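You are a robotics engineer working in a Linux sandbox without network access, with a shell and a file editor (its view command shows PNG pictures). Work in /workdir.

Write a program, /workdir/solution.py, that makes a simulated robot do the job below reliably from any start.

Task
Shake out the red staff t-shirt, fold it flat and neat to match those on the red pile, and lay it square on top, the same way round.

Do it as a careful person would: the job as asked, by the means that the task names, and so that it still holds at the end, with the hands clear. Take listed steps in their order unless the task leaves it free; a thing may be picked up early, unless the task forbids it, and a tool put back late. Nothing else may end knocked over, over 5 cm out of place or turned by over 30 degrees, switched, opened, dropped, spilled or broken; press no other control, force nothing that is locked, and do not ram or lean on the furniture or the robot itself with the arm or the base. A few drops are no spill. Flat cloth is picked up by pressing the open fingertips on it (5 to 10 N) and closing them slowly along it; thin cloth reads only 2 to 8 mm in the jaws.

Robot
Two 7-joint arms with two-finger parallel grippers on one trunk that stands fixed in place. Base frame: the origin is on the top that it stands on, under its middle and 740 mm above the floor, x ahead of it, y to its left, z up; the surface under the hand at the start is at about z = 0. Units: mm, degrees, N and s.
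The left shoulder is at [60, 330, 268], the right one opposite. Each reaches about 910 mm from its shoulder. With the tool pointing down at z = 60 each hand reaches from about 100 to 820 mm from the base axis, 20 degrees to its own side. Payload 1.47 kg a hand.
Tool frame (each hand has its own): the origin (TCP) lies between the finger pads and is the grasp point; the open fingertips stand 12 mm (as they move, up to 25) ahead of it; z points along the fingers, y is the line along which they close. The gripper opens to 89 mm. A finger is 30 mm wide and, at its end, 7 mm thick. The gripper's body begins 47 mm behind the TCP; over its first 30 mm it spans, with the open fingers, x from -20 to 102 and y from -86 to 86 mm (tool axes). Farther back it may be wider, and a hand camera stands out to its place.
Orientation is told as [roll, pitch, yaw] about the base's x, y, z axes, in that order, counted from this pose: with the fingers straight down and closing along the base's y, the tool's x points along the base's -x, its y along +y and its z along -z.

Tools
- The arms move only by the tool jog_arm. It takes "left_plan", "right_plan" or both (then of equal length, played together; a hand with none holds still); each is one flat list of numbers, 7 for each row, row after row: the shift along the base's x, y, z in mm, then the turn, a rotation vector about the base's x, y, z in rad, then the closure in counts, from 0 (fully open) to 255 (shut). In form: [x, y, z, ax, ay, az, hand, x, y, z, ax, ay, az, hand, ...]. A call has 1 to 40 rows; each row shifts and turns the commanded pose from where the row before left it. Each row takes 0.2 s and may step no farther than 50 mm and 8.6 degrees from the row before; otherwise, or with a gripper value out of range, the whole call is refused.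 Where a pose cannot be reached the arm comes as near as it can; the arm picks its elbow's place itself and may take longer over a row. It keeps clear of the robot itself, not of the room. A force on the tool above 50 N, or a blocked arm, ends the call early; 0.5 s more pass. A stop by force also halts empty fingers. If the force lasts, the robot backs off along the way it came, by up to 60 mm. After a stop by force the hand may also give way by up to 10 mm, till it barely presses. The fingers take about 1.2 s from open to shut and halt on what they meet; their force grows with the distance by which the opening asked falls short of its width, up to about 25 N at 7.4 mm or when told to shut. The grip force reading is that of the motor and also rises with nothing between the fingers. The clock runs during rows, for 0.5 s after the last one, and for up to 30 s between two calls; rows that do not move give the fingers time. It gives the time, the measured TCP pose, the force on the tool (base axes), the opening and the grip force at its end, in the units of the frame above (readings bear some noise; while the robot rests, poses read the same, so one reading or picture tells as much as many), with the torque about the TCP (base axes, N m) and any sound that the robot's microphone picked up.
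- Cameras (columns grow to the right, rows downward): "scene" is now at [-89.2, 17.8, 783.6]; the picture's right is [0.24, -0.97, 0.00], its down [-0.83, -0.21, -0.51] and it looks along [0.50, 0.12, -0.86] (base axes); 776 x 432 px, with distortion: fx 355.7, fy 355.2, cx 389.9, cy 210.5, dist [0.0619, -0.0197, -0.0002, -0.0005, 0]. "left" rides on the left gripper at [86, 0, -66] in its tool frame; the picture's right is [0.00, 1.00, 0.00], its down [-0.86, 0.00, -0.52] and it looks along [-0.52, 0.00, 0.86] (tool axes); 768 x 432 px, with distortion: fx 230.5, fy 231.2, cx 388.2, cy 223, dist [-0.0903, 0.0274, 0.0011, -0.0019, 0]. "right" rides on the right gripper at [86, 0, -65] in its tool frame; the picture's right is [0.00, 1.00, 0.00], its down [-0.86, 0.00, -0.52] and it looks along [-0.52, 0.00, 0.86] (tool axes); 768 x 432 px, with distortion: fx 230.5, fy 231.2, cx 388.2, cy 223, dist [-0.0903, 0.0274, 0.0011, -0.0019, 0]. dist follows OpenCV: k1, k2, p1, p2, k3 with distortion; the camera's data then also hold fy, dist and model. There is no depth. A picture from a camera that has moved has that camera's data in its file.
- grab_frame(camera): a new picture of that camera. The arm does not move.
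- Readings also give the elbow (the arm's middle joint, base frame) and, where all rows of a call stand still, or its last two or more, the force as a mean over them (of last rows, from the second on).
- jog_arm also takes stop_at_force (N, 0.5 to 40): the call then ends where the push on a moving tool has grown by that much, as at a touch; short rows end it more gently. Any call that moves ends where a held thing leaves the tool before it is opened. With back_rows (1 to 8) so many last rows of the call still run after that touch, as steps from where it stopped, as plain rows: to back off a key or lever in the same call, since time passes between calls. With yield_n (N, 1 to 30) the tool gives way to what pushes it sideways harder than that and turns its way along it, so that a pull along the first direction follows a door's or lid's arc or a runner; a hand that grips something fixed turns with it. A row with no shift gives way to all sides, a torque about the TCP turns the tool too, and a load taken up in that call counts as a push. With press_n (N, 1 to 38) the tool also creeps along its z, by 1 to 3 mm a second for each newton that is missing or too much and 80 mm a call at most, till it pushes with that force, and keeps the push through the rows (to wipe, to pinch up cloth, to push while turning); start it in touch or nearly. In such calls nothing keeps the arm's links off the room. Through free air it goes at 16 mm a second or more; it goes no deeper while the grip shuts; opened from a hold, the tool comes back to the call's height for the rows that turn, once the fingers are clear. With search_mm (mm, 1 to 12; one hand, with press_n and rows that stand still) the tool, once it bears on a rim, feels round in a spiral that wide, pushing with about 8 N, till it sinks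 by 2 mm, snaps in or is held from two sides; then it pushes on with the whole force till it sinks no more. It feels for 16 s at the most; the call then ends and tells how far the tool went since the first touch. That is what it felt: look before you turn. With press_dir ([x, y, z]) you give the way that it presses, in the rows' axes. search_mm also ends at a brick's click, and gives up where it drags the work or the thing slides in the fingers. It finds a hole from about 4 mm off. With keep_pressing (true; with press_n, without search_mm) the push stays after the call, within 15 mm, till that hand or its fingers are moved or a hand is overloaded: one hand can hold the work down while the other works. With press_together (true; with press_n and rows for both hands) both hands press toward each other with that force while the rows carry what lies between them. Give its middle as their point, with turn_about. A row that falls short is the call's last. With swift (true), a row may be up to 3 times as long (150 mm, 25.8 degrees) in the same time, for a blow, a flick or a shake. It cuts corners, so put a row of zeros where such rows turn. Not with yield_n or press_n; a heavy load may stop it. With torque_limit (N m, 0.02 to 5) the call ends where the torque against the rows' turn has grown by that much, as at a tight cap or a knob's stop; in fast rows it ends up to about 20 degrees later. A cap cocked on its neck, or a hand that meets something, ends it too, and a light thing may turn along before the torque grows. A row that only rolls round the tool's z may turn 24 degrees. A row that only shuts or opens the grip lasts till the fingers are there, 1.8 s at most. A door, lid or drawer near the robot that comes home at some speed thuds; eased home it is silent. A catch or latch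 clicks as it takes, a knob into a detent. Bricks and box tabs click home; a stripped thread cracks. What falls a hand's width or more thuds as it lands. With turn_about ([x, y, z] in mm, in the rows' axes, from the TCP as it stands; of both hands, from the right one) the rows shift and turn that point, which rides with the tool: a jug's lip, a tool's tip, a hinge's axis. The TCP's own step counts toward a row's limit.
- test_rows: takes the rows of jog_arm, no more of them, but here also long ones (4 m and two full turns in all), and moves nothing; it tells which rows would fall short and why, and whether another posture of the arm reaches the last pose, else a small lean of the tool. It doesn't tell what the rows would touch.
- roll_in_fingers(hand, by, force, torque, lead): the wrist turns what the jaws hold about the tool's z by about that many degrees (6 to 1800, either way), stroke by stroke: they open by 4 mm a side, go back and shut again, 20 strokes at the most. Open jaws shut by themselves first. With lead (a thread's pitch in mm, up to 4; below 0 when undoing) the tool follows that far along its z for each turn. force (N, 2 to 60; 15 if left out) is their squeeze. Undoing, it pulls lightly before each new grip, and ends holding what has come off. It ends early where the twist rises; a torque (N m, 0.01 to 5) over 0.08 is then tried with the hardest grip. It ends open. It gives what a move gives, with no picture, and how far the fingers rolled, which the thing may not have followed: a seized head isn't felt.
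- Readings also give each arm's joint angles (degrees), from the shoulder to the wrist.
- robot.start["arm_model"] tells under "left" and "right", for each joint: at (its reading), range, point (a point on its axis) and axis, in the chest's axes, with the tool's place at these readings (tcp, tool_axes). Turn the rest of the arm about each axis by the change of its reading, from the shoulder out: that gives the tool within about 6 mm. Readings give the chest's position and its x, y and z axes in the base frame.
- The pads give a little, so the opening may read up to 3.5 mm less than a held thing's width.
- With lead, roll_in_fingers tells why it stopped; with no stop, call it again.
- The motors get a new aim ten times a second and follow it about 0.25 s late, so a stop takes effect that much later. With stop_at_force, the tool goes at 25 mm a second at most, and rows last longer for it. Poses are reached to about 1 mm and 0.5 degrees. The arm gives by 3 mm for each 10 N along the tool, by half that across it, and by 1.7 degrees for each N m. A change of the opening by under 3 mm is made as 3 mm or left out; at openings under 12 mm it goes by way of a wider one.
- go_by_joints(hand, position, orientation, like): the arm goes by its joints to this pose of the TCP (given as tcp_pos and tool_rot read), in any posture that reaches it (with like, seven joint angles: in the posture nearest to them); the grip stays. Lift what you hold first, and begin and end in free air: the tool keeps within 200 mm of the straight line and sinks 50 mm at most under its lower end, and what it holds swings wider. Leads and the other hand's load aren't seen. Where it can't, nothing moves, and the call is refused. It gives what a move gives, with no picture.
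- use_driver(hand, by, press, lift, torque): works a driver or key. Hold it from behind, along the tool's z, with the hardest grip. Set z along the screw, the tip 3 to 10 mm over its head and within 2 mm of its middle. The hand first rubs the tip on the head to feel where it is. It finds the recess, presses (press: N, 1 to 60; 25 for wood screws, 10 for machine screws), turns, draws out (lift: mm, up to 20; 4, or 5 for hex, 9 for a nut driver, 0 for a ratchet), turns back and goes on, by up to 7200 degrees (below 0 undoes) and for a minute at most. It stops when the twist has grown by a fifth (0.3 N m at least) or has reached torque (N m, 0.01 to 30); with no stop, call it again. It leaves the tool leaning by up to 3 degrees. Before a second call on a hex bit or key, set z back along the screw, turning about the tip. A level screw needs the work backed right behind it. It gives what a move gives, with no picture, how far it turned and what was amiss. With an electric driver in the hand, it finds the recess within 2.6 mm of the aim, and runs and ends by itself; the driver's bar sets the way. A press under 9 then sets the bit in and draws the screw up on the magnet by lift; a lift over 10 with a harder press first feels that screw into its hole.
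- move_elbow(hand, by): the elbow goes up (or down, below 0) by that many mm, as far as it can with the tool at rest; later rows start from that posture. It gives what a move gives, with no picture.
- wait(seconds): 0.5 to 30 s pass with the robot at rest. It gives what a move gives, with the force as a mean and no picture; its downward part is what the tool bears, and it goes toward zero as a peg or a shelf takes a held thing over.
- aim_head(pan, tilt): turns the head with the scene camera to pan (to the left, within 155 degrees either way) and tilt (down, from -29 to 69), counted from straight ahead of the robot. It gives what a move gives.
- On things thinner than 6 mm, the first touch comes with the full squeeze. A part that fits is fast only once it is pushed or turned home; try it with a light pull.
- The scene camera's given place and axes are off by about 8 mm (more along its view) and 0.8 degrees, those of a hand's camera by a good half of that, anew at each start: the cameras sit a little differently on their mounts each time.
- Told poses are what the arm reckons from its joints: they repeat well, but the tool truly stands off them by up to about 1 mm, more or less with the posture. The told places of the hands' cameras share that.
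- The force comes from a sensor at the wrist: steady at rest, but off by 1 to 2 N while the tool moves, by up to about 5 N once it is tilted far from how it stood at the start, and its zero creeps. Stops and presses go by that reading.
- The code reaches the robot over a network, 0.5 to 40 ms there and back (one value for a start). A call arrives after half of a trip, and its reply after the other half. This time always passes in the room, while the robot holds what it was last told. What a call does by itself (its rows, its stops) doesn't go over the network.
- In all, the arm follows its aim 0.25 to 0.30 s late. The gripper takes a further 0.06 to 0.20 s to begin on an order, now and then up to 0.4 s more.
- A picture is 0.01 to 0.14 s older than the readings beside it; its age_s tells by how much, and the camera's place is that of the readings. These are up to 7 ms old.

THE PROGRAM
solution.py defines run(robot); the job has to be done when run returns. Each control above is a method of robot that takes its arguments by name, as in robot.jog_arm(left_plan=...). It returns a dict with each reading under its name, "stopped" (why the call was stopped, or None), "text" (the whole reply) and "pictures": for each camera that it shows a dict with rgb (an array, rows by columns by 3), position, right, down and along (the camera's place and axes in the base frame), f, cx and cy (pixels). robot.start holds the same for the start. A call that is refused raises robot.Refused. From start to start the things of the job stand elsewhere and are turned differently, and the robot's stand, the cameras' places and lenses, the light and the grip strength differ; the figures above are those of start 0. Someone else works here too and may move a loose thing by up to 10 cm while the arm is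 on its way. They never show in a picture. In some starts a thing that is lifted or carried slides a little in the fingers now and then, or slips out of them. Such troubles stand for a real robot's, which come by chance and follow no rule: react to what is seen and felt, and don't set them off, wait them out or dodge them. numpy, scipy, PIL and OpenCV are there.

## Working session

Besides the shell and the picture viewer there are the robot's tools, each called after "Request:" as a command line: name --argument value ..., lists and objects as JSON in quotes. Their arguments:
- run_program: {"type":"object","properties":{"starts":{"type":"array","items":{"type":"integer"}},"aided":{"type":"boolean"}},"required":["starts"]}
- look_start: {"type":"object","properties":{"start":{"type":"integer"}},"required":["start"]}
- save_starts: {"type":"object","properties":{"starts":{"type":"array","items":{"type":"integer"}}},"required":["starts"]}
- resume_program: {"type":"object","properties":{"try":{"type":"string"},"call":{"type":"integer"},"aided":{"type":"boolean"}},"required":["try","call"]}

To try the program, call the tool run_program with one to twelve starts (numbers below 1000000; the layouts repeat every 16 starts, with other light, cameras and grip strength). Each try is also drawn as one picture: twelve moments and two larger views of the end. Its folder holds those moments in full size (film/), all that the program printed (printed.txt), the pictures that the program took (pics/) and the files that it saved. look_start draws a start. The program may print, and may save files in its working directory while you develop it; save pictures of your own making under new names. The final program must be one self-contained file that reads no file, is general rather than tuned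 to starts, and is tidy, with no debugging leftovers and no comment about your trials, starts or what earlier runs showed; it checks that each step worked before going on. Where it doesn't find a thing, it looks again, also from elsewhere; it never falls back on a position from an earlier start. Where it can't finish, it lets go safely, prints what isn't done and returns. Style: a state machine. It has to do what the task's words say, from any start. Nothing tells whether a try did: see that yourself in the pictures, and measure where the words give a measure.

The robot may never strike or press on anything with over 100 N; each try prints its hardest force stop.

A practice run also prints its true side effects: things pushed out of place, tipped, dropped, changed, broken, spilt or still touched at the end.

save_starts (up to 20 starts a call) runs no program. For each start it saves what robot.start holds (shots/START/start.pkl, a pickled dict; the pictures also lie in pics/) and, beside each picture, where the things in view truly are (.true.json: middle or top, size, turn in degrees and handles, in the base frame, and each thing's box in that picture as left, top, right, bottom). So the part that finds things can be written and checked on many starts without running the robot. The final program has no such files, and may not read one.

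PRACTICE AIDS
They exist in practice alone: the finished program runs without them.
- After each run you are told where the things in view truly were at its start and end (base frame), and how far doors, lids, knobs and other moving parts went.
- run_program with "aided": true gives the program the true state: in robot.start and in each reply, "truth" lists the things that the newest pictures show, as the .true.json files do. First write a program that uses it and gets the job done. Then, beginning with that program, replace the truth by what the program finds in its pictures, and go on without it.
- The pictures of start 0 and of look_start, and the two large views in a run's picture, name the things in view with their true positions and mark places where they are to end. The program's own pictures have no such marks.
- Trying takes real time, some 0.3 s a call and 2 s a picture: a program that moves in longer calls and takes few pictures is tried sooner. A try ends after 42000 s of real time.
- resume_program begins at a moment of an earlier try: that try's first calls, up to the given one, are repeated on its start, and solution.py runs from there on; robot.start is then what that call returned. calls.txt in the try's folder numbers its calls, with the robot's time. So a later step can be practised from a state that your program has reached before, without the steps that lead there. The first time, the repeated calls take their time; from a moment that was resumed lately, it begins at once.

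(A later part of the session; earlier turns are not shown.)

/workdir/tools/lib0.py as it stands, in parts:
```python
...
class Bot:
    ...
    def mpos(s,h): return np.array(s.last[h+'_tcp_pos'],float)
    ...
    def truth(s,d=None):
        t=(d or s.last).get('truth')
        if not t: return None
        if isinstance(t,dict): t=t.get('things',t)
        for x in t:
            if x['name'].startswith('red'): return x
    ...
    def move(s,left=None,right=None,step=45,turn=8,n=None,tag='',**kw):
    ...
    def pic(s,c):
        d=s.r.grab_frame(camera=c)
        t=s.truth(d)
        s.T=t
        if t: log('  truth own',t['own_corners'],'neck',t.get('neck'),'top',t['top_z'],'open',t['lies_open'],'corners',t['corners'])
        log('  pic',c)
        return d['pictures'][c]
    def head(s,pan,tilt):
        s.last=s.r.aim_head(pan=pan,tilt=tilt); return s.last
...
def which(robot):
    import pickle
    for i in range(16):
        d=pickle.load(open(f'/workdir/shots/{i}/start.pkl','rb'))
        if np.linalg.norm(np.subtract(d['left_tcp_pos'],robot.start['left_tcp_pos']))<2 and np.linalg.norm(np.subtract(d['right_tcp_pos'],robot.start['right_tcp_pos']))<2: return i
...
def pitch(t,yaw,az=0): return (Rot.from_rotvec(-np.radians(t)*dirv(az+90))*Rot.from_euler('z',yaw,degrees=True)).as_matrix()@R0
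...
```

```bash
cd /workdir; cat runs/007_start0/solution.py; echo ------; cat runs/008_start10/solution.py; echo -----; cat tools/geo.py; cat tools/mont.py; cat tools/lg.sh
```

```text
import sys,os
sys.path.insert(0,'/workdir/tools')
from lib0 import *
DRY=False
def V(*a): return np.array(a,float)
def dirv(a): return V(np.cos(np.radians(a)),np.sin(np.radians(a)),0)
def pitch(t,yaw,az=0): return (Rot.from_rotvec(-np.radians(t)*dirv(az+90))*Rot.from_euler('z',yaw,degrees=True)).as_matrix()@R0
def pinch(b,pts,opening=70):
    """pts: hand -> (xy, yaw)"""
    z=200 if DRY else 22
    b.move(**{h:[(V(*p[:2],z+70),pitch(0,y),opening),(V(*p[:2],z+2),None,None)] for h,(p,y) in pts.items()},tag='pinch down')
    for h in pts: b.pic(h)
    if not DRY:
        b.move(**{h:[(None,None,None),(None,None,255)] for h in pts},n=[4,1],press_n=6,tag='pinch')
def run(robot):
    b=Bot(robot); t=b.truth(); c=np.array(t['centre']); n=np.array(t['neck'])
    g=(c+n)/2
    if b.last['right_joint angles'][0]<0:
        b.last=robot.go_by_joints(hand='right',position=[370,-250,350],orientation=[0,0,0],like=[60,-30,-22,120,-12,88,-140]); b.rep('gbj')
    b.move(right=[([g[0],g[1],220],[0,0,0]),([g[0],g[1],200 if DRY else 125],None)],left=[([300,350,350],),(None,)],tag='down')
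    if not DRY: b.move(right=(None,None,255),tag='close')
    b.move(right=[([300,50,450],),([280,30,720],pitch(55,0,45))],tag='lift')
    b.head(0,48); b.pic('scene'); oc=np.array(b.T['own_corners']); i=int(np.argmin(oc[:2,2])); 
    L=630 if DRY else 720-oc[i][2]
    b.move(right=[([240,70,L],pitch(40,0,45)),([450,-180,L-210],pitch(10,0,45))],tag='drag')
    b.pic('scene'); A=V(290,20,0) if DRY else np.array(b.T['own_corners'][i])
    d=b.pos('right')-A; d[2]=0; d/=np.linalg.norm(d)
    pinch(b,{'left':(A+d*22,-30)})
    W=L-30
    b.move(left=[([300,100,250],None),([260,W*.44,480],pitch(0,0))],right=[([400,-250,480],None),([260,-W*.56,520],pitch(0,0))],tag='stretch')
    b.pic('scene')
    B=V(260,0,80) if DRY else np.array(b.T['own_corners'][1-i])
    z=480-B[2]
    b.move(left=[([230,W*.44,z],),([510,W*.44,z-230],)],right=[([230,-W*.56,z+40],),([510,-W*.56,z-190],)],tag='lay')
    b.pic('scene')
    b.move(right=[([520,-270,200 if DRY else 130],None,None),(None,None,60),([480,-270,260],None,0)],tag='drop')
    b.pic('scene')
    B=V(270,0,0) if DRY else np.array(b.T['own_corners'][1-i])
    pinch(b,{'right':(B+[22,0,0],0)})
    b.move(left=[([400,230,350],pitch(10,40)),([330,220,760],pitch(55,70))],right=[([330,-130,350],pitch(10,-40)),([330,-220,760],pitch(55,-70))],tag='spread')
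    b.head(0,32); b.pic('scene')
    pl,pr=b.pos('left'),b.pos('right'); dz=V(0,0,-110)
    b.move(left=[(pl+dz,),(None,),(pl,),(None,)]*2,right=[(pr+dz,),(None,),(pr,),(None,)]*2,step=150,swift=True,tag='shake')
    b.pic('scene')
------
import sys,os
sys.path.insert(0,'/workdir/tools')
from lib0 import *
from geo import project
H=('left','right'); SG={'left':1,'right':-1}
def pinch(b,pts,opening=120,z=24):
    b.move(**{h:[(V(*p[:2],z+60),pitch(0,y),opening),(V(*p[:2],z+2),None,None)] for h,(p,y) in pts.items()},tag='pinch down')
    for h in pts: b.pic(h)
    b.move(**{h:[(None,None,None),(None,None,255)] for h in pts},n=[4,1],press_n=6,tag='pinch')
def both(b,f,keys,**kw): return b.move(**{h:[f(h,SG[h],k) for k in keys] for h in H},**kw)
def edge(pic,y):
    xs=np.arange(130,450.); uv=project(pic,np.stack([xs,xs*0+y,xs*0+5],-1)).round().astype(int)
    m=redmask(pic['rgb'])[uv[:,1].clip(0,431),uv[:,0]]
    ok=np.convolve(m,np.ones(15),'valid')>=15
    return xs[np.argmax(ok)]
def run(robot):
    print(time.strftime('%X'))
    b=Bot(robot)
    pile=[t for t in robot.grab_frame(camera='scene')['truth'] if t['name'].startswith('fold')]
    X1=b.last['right_width']>3.5
    pc=V(503,-229,0) if X1 else V(538,-265,0)
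    both(b,lambda h,s,k:(V(k[0],k[1]+s*205,k[2]),pitch(k[3],70*s)),[(200,-30,690,45),(230,-30,620,35),(560,-60,350,20),(500,-60,130,0)],tag='lay top')
    both(b,lambda h,s,k:(k[0] and V(480,-60+s*260,280),None,k[1]),[(None,80),(1,0)],tag='let go')
    b.head(0,62); pic=b.pic('scene'); yc=b.T['neck'][1]
    P={h:V(edge(pic,yc+SG[h]*128)+22,yc+SG[h]*128,0) for h in H}; log(P)
    pinch(b,{h:(P[h],0) for h in H})
    if X1:
        both(b,lambda h,s,k:(V(k[0],yc+s*k[1],k[2]),k[3](s)),[(300,118,300,lambda s:pitch(20,30*s,-90*s)),(350,108,720,lambda s:aim(-80*s,80,179*s))],tag='hang in')
        b.head(0,35); b.pic('scene')
        both(b,lambda h,s,k:(V(380,yc+s*112,720),lean(h,V(380,yc+s*112,720),90*s)),[0],tag='hang fw'); b.pic('scene')
        half,Lh,yaw=112,607,90
    else:
        for h in H:
            s=SG[h]; p=b.pos(h); o='left' if h=='right' else 'right'; po=b.pos(o)
            b.move(**{h:[(p+[30,0,200],),(p+[30,-s*190,200],),(p+[20,-s*160,110],),(p+[0,-s*50,45],),(p+[0,-s*10,25],)],
                      o:[(po+[0,-s*110,30],),(po+[0,-s*190,60],),(po+[0,-s*160,60],),(po+[0,-s*50,40],),(po+[0,-s*10,25],)] if h=='left' else [(po,)]*5},tag='tuck '+h) if h=='left' else \
            b.move(right=[(p+[30,20,180],),(p+[30,90,130],),(p+[10,70,60],),(p+[0,0,25],)],tag='tuck right')
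            b.pic('scene')
        both(b,lambda h,s,k:(b.pos(h)+[0,s*k[0],k[1]],None,k[2]),[(0,0,120),(100,200,120)],tag='let go')
        pic=b.pic('scene'); yc=b.T['neck'][1]
        P={h:V(edge(pic,yc+SG[h]*90)+15,yc+SG[h]*90,0) for h in H}; log(P)
        b.move(left=(V(250,yc+160,150),pitch(0,-50)),right=(V(250,yc-160,150),pitch(0,50)),tag='turn')
        pinch(b,{h:(P[h],-60*SG[h]) for h in H},z=28)
        both(b,lambda h,s,k:(V(k[0],yc+s*90,k[1]),lean(h,V(k[0],yc+s*90,k[1]),-k[2]*s)),[(300,300,60),(380,720,45)],tag='hang')
        b.head(0,35); b.pic('scene')
        half,Lh,yaw=90,625,-45
    ev=dirv(226); eu=dirv(136); c=pc+10*ev
    def at(h,s,k):
        p=c+ev*k[0]+eu*s*half+[0,0,39+k[1]]; return (p,lean(h,p,(45 if X1 else 20)+yaw*s))
    b.head(-25,45)
    both(b,at,[(150,Lh+50)],tag='over pile'); b.pic('scene')
    both(b,at,[(150,Lh),(0,Lh-130)],tag='lay1'); b.pic('scene')
    both(b,at,[(-167,Lh-290)],tag='lay2'); b.pic('scene')
    both(b,at,[(-40,Lh-400),(114,45)],tag='lay3'); b.pic('scene')
    both(b,lambda h,s,k:(b.pos(h)+V(0,0,k[0])+eu*s*k[0]*.5,None,k[1]),[(0,150),(200,150)],tag='let go')
    b.pic('scene'); b.pic('right'); b.pic('left')
    print(time.strftime('%X'))
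-----
import numpy as np, cv2, json, pickle
def load(path):
    """picture + camera json"""
    c=json.load(open(path.replace('.png','.json')))
    c={k:(np.array(v) if isinstance(v,list) else v) for k,v in c.items()}
    c['rgb']=cv2.imread(path)[:,:,::-1].copy()
    return c
def project(c,P):
    P=np.asarray(P,float); d=P-c['position']
    x=d@c['right']; y=d@c['down']; z=d@c['along']
    zz=np.where(z>1,z,1)
    x=x/zz; y=y/zz
    k1,k2,p1,p2,k3=c['dist']
    r2=x*x+y*y
    g=1+k1*r2+k2*r2*r2+k3*r2**3
    xd=x*g+2*p1*x*y+p2*(r2+2*x*x); yd=y*g+p1*(r2+2*y*y)+2*p2*x*y
    u=c['f']*xd+c['cx']; v=c['fy']*yd+c['cy']
    lim=2.2 if k1>0 else 6.0
    bad=(z<=1)|(r2>lim)
    return np.stack([np.where(bad,-1e4,u),np.where(bad,-1e4,v)],-1)
def rays(c,uv):
    uv=np.asarray(uv,float).reshape(-1,1,2)
    K=np.array([[c['f'],0,c['cx']],[0,c['fy'],c['cy']],[0,0,1]])
    n=cv2.undistortPointsIter(uv,K,np.array(c['dist'],float),None,None,(3,50,1e-8)).reshape(-1,2)
    d=n[:,:1]*c['right']+n[:,1:]*c['down']+c['along']
    return d/np.linalg.norm(d,axis=1,keepdims=True)
def onplane(c,uv,z=0):
    d=rays(c,uv); t=(z-c['position'][2])/d[:,2]
    return c['position']+t[:,None]*d
def ortho(c,z=0,x0=-400,x1=900,y0=-800,y1=800,s=0.7,grid=True):
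    # picture: up = +x, left = +y
    xs=x1-np.arange(int((x1-x0)*s))/s; ys=y1-np.arange(int((y1-y0)*s))/s
    X,Y=np.meshgrid(xs,ys,indexing='ij')
    uv=project(c,np.stack([X,Y,np.full_like(X,z)],-1)).astype(np.float32)
    im=cv2.remap(c['rgb'][:,:,::-1].copy(),uv[...,0],uv[...,1],cv2.INTER_CUBIC)
    if grid:
        ov=im.copy()
        for x in range(int(np.ceil(x0/100))*100,x1+1,100):
            r=int((x1-x)*s); cv2.line(ov,(0,r),(im.shape[1],r),(0,255,0),1)
        for y in range(int(np.ceil(y0/100))*100,y1+1,100):
            r=int((y1-y)*s); cv2.line(ov,(r,0),(r,im.shape[0]),(0,255,0),1)
        im=cv2.addWeighted(im,0.75,ov,0.25,0)
        for x in range(int(np.ceil(x0/100))*100,x1+1,100):
            cv2.putText(im,str(x),(2,int((x1-x)*s)+4),0,0.4,(0,255,255),1)
        for y in range(int(np.ceil(y0/100))*100,y1+1,100):
            cv2.putText(im,str(y),(int((y1-y)*s)-12,12),0,0.4,(0,255,255),1)
    return im
import sys,cv2,numpy as np,glob,os
# usage: mont.py out cols scale files...   (file may carry :x0,y0,x1,y1 crop and :r for 180 turn)
out,cols,sc=sys.argv[1],int(sys.argv[2]),float(sys.argv[3])
ims=[]
for a in sys.argv[4:]:
    f,*o=a.split(':')
    for g in sorted(glob.glob(f)):
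        im=cv2.imread(g)
        for x in o:
            if x=='r': im=im[::-1,::-1]
            else:
                x0,y0,x1,y1=map(int,x.split(',')); im=im[y0:y1,x0:x1]
        im=cv2.resize(im,None,fx=sc,fy=sc,interpolation=cv2.INTER_CUBIC if sc>1 else cv2.INTER_AREA)
        p=g.split('/'); cv2.putText(im,(p[1].split('start')[-1]+'/' if len(p)>2 else '')+os.path.basename(g)[:-4],(4,14),0,0.5,(0,255,255),1)
        ims.append(im)
H=max(i.shape[0] for i in ims);W=max(i.shape[1] for i in ims)
rows=(len(ims)+cols-1)//cols
M=np.zeros((rows*H,cols*W,3),np.uint8)
for k,i in enumerate(ims): M[k//cols*H:k//cols*H+i.shape[0],k%cols*W:k%cols*W+i.shape[1]]=i
cv2.imwrite(out,M,[1,90]); print(M.shape)
#!/bin/bash
grep -v "pic \|^SHORT" $1/log.txt | sed 's/ corners .*//; s/\.[0-9]\([],]\)/\1/g; s/ real=[0-9]*//; s/ stop=None//' | cut -c1-${2:-150}
```

View /workdir/start0/pics/000_scene.png

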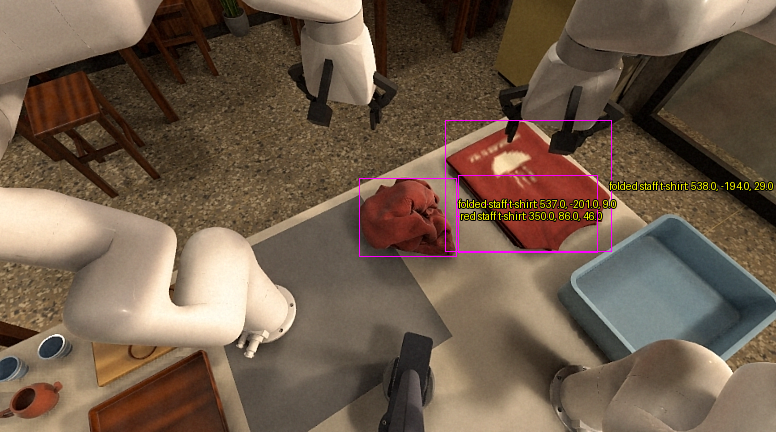

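```bash
cd /workdir; ls runs/008_start10 runs/008_start10/pics runs/009_start2/pics; python tools/mont.py viz/a.jpg 3 0.8 'runs/008_start10/pics/*scene.png'; python tools/mont.py viz/b.jpg 3 0.8 'runs/009_start2/pics/*scene.png'; cat shots/0/pics/*scene*.true.json | head -c 3000
```

```text
runs/008_start10:
calls.txt
film
film.png
log.txt
pics
printed.txt
solution.py

runs/008_start10/pics:
031_scene.json
031_scene.png
032_scene.json
032_scene.png
037_scene.json
037_scene.png
039_left.json
039_left.png
040_right.json
040_right.png
046_scene.json
046_scene.png
048_scene.json
048_scene.png
051_scene.json
051_scene.png
053_scene.json
053_scene.png
055_scene.json
055_scene.png
057_scene.json
057_scene.png
059_scene.json
059_scene.png
060_right.json
060_right.png
061_left.json
061_left.png

runs/009_start2/pics:
032_scene.json
032_scene.png
033_scene.json
033_scene.png
038_scene.json
038_scene.png
040_left.json
040_left.png
041_right.json
041_right.png
045_scene.json
045_scene.png
047_scene.json
047_scene.png
049_scene.json
049_scene.png
052_left.json
052_left.png
053_right.json
053_right.png
058_scene.json
058_scene.png
061_scene.json
061_scene.png
063_scene.json
063_scene.png
065_scene.json
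065_scene.png
067_scene.json
067_scene.png
069_scene.json
069_scene.png
070_right.json
070_right.png
071_left.json
071_left.png
(1384, 1863, 3)
(1384, 1863, 3)
{"time_s": 0.0, "things": [{"name": "red staff t-shirt", "centre": [350.0, 86.0, 46.0], "corners": [[235.0, 126.0, 72.0], [300.0, -44.0, 15.0], [470.0, 57.0, 5.0], [434.0, 180.0, 10.0]], "top_z": 142.0, "own_corners": [[355.0, -21.0, 2.0], [357.0, 16.0, 1.0], [428.0, 18.0, 30.0], [416.0, 12.0, 4.0]], "lies_open": 0.12, "neck": [344.0, 148.0, 80.0], "box": [359, 178, 456, 256]}, {"name": "folded staff t-shirt", "centre": [538.0, -194.0, 29.0], "size": [286.0, 372.0, 20.0], "yaw": 136.0, "tilt": 0, "foot_top_z": [20.0, 39.0], "box": [445, 120, 611, 251]}, {"name": "folded staff t-shirt", "centre": [537.0, -201.0, 9.0], "size": [286.0, 372.0, 20.0], "yaw": 134.0, "tilt": 0, "foot_top_z": [-4.0, 22.0], "box": [458, 175, 597, 252]}]}
```

View /workdir/viz/a.jpg

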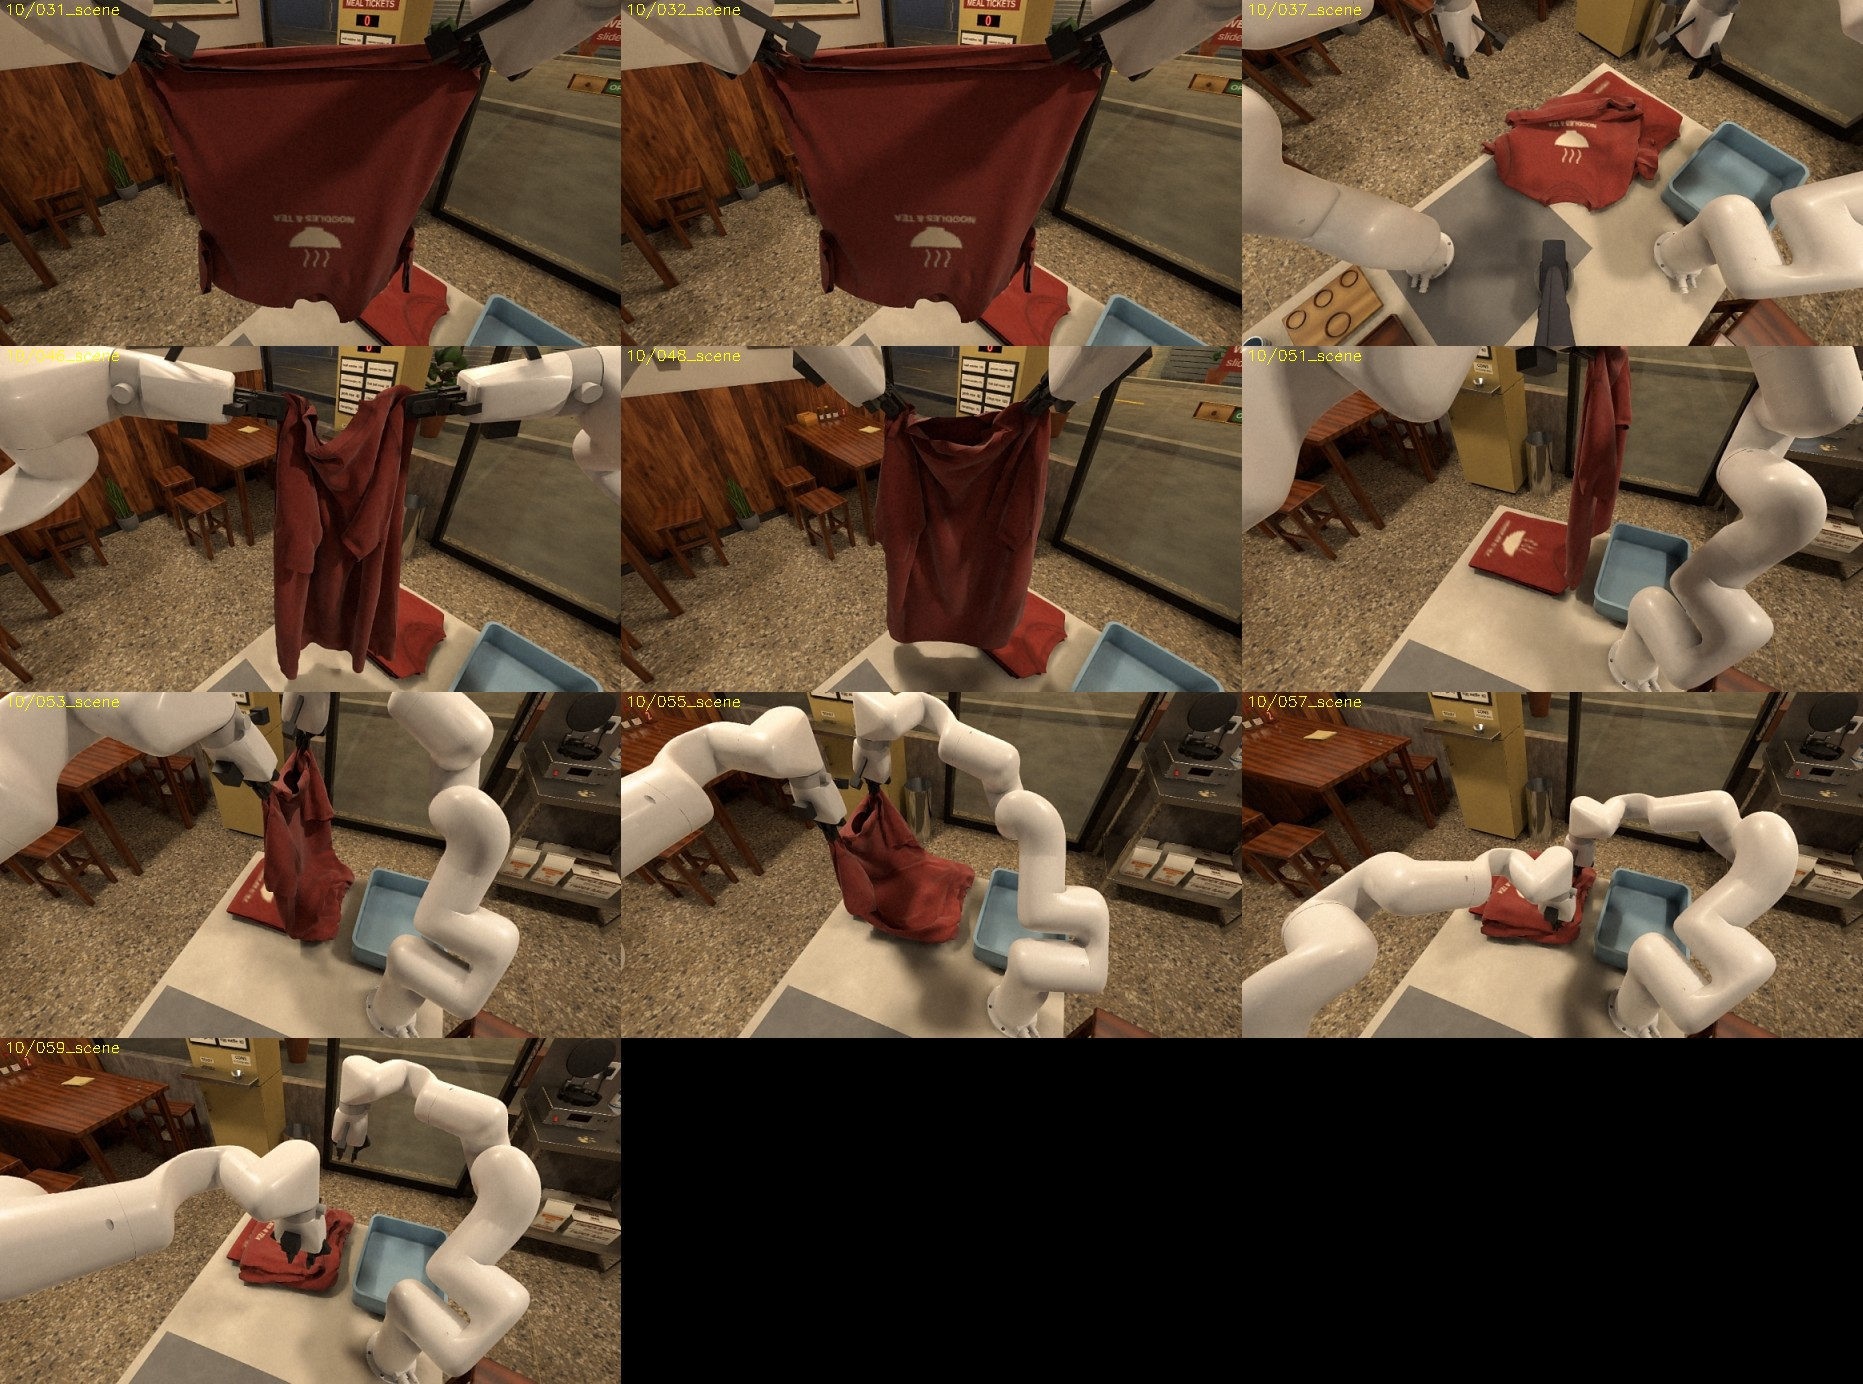

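View /workdir/viz/b.jpg

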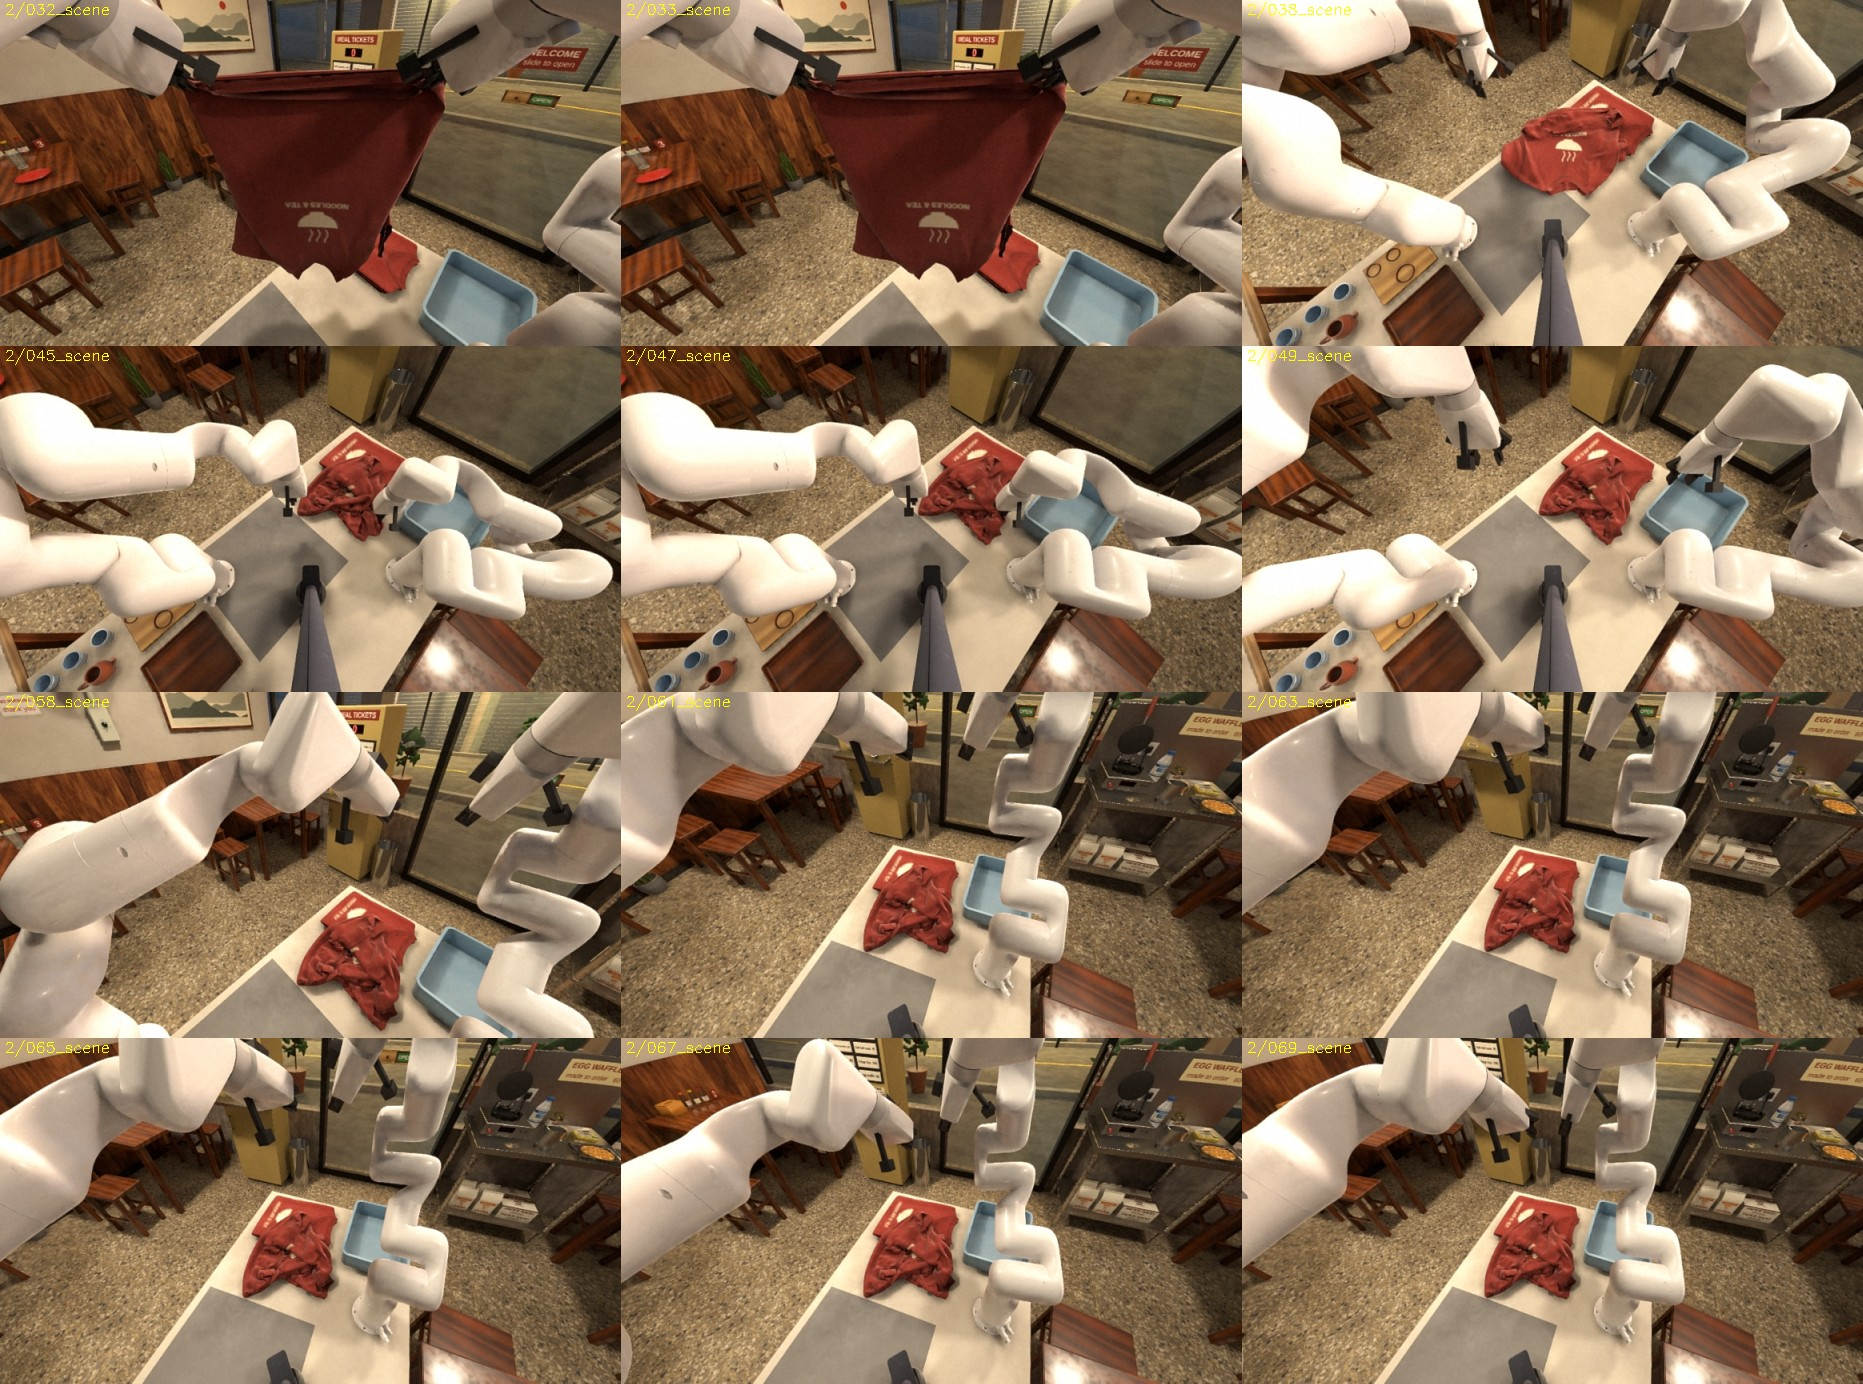

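```bash
cd /workdir; cat runs/008_start10/calls.txt | cut -c1-110 | sed -n '20,50p'; python tools/mont.py viz/a.jpg 3 1.0 'shots/[0-5]/pics/*left.png:84,0,684,432'; cat tools/kin.py
```

```text
20 39.8 s jog_arm
21 41.0 s aim_head
22 41.1 s grab_frame
23 43.5 s jog_arm
24 43.5 s grab_frame
25 43.6 s grab_frame
26 48.5 s jog_arm
27 51.5 s jog_arm
28 52.9 s aim_head
29 52.9 s grab_frame
30 55.7 s jog_arm
31 55.7 s grab_frame
32 55.7 s grab_frame
33 62.1 s jog_arm
34 66.3 s jog_arm
35 67.6 s aim_head
36 67.6 s grab_frame
37 70.1 s jog_arm
38 70.1 s grab_frame
39 71.5 s aim_head
40 74.3 s jog_arm
41 74.4 s grab_frame
42 77.2 s jog_arm
43 77.2 s grab_frame
44 79.7 s jog_arm
45 79.7 s grab_frame
46 82.0 s jog_arm
47 82.0 s grab_frame
48 85.1 s jog_arm
49 85.2 s grab_frame
50 85.2 s grab_frame
(864, 1800, 3)
import numpy as np, pickle
from scipy.spatial.transform import Rotation as Rot
from scipy.optimize import least_squares
R0=np.diag([-1.,1,-1])
def rpy2R(r): return Rot.from_euler('xyz',r,degrees=True).as_matrix()@R0
def R2rpy(R): return Rot.from_matrix(R@R0.T).as_euler('xyz',degrees=True)
def frame(z,x=None,y=None):
    z=np.array(z,float); z/=np.linalg.norm(z)
    if x is not None:
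        x=np.array(x,float); x=x-z*(x@z); x/=np.linalg.norm(x); y=np.cross(z,x)
    else:
        y=np.array(y,float); y=y-z*(y@z); y/=np.linalg.norm(y); x=np.cross(y,z)
    return np.stack([x,y,z],1)
def rod(a,t):
    K=np.array([[0,-a[2],a[1]],[a[2],0,-a[0]],[-a[1],a[0],0]])
    return np.eye(3)+np.sin(t)*K+(1-np.cos(t))*K@K
class Arm:
    def __init__(s,start,h):
        m=start['arm_model'][h]; c=np.array(start['chest position'])
        s.q0=np.radians(m['at']); s.lim=np.radians(m['range']); s.P=np.array(m['point'])+c
        s.A=np.array(m['axis']); s.A/=np.linalg.norm(s.A,axis=1,keepdims=True)
        s.tcp=np.array(m['tcp'])+c; s.R=np.array(m['tool_axes']).T
    def fk(s,q):
        R=np.eye(3); t=np.zeros(3); P=[];A=[]
        for i in range(7):
            P.append(R@s.P[i]+t); A.append(R@s.A[i])
            Q=rod(s.A[i],q[i]-s.q0[i]); t=t+R@(s.P[i]-Q@s.P[i]); R=R@Q
        return R@s.tcp+t,R@s.R,np.array(P),np.array(A)
    def step(s,q,p,R,it=30):
        q=q.copy()
        for _ in range(it):
            t,Q,P,A=s.fk(q)
            e=np.r_[(p-t)/300,Rot.from_matrix(R@Q.T).as_rotvec()]
            if np.linalg.norm(e)<1e-3: break
            J=np.vstack([np.cross(A,t-P).T/300,A.T])
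            n=np.linalg.norm(e)
            if n>0.3: e*=0.3/n
            free=np.ones(7)
            for _ in range(3):
                Jf=J*free
                d=Jf.T@np.linalg.solve(Jf@Jf.T+2e-3*np.eye(6),e)
                bad=((q+d<s.lim[:,0])|(q+d>s.lim[:,1]))&(free>0)
                if not bad.any(): break
                free[bad]=0
            q=np.clip(q+d,s.lim[:,0],s.lim[:,1])
        t,Q,P,A=s.fk(q)
        return q,np.linalg.norm(p-t),np.degrees(Rot.from_matrix(R@Q.T).magnitude())
    def track(s,q,p,R):
        t,Q,_,_=s.fk(q); p=np.array(p,float); rv=Rot.from_matrix(R@Q.T).as_rotvec()
        n=int(max(np.linalg.norm(p-t)/40,np.linalg.norm(rv)/0.14))+1; worst=(0,0)
        for i in range(1,n+1):
            q,a,b=s.step(q,t+(p-t)*i/n,Rot.from_rotvec(rv*i/n).as_matrix()@Q)
            worst=(max(worst[0],a),max(worst[1],b))
        return q,worst
def arms(i=0):
    d=pickle.load(open(f'/workdir/shots/{i}/start.pkl','rb'))
    return {h:Arm(d,h) for h in('left','right')}
```

View /workdir/viz/a.jpg

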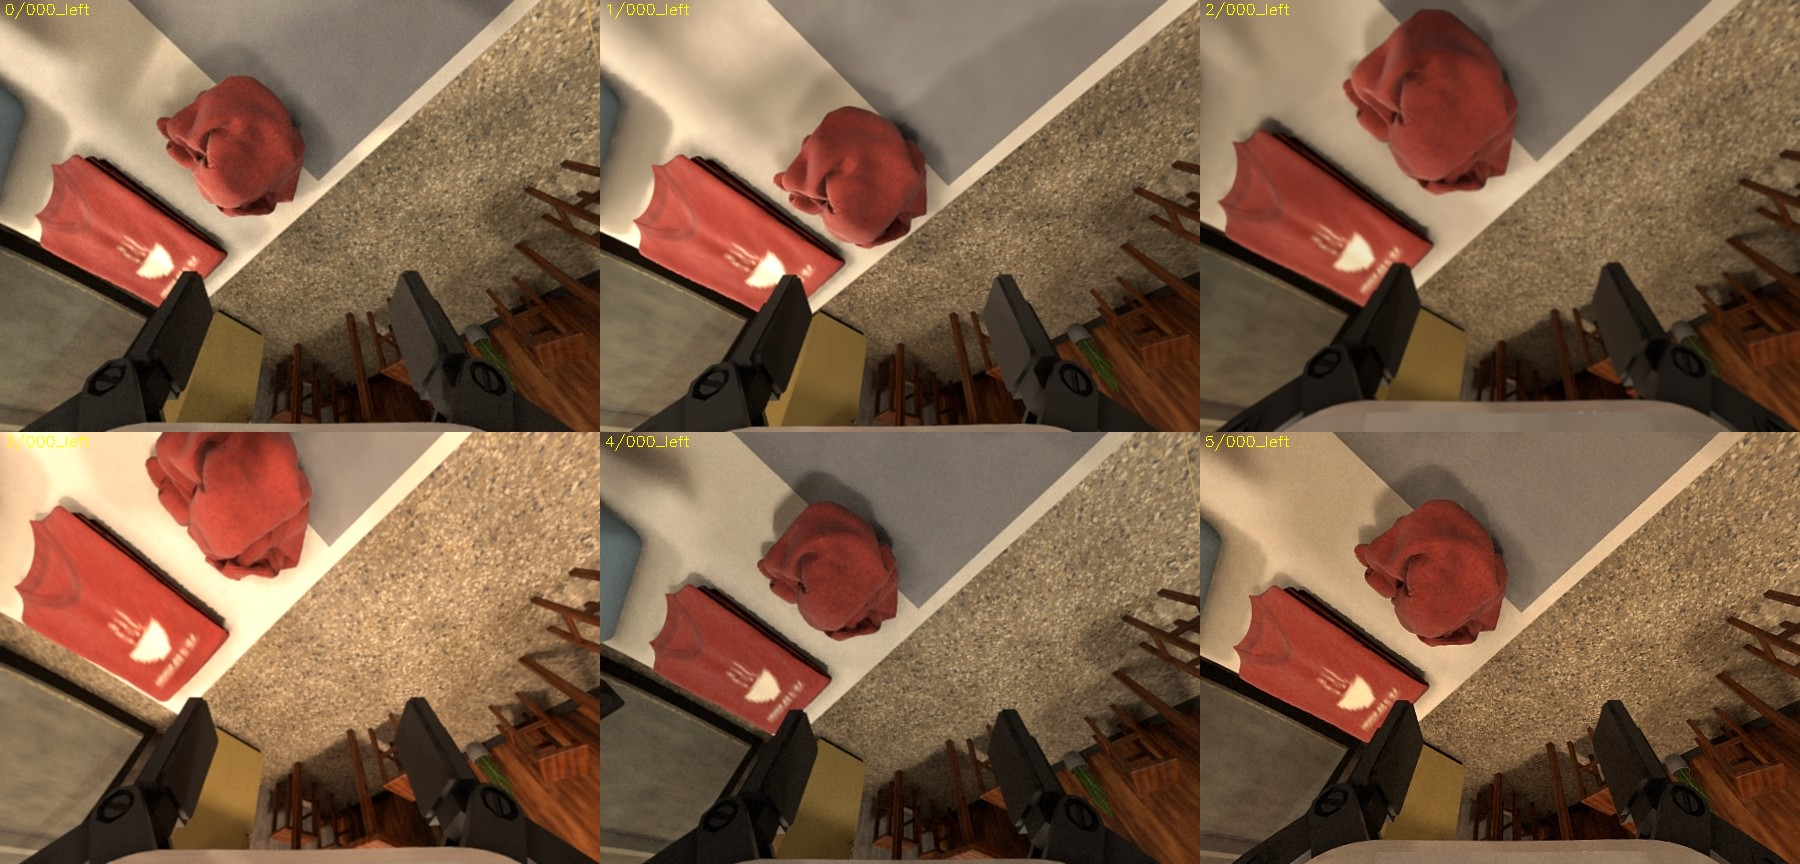

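```bash
cd /workdir; cat > solution.py <<'EOF'
import sys,os
sys.path.insert(0,'/workdir/tools')
from lib0 import *
OFF={0:(0,60),1:(0,85),2:(-40,55),4:(40,55),5:(-60,10),6:(50,0),7:(0,-30),8:(-50,-35),10:(-75,45),11:(35,85),12:(0,0),14:(-30,85)}
def run(robot):
    b=Bot(robot); t=b.truth(); c=np.array(t['centre']); n=np.array(t['neck'])
    o=OFF[which(robot)]; g=c[:2]+o
    z=125-(np.hypot(o[0]+5,o[1]-15)/110)**2*60
    b.move(right=[([g[0],g[1],220],[0,0,0]),([g[0],g[1],z],None)],left=[([300,400,350],),(None,)],tag='down')
    b.move(right=(None,None,255),tag='close')
    b.move(right=[([300,50,450],),([280,30,800],pitch(70,0,45)),(None,)],n=[1,1,3],tag='lift')
    b.head(0,40); b.pic('scene'); oc=np.array(b.T['own_corners'])
    print('off',o,'neck-c',(n-c)[:2],'w',b.last['right_width'],'drop',(b.mpos('right')[2]-oc[:,2]).round(),'neck',round(b.mpos('right')[2]-b.T['neck'][2]))
EOF
```

```text
(no output)
```

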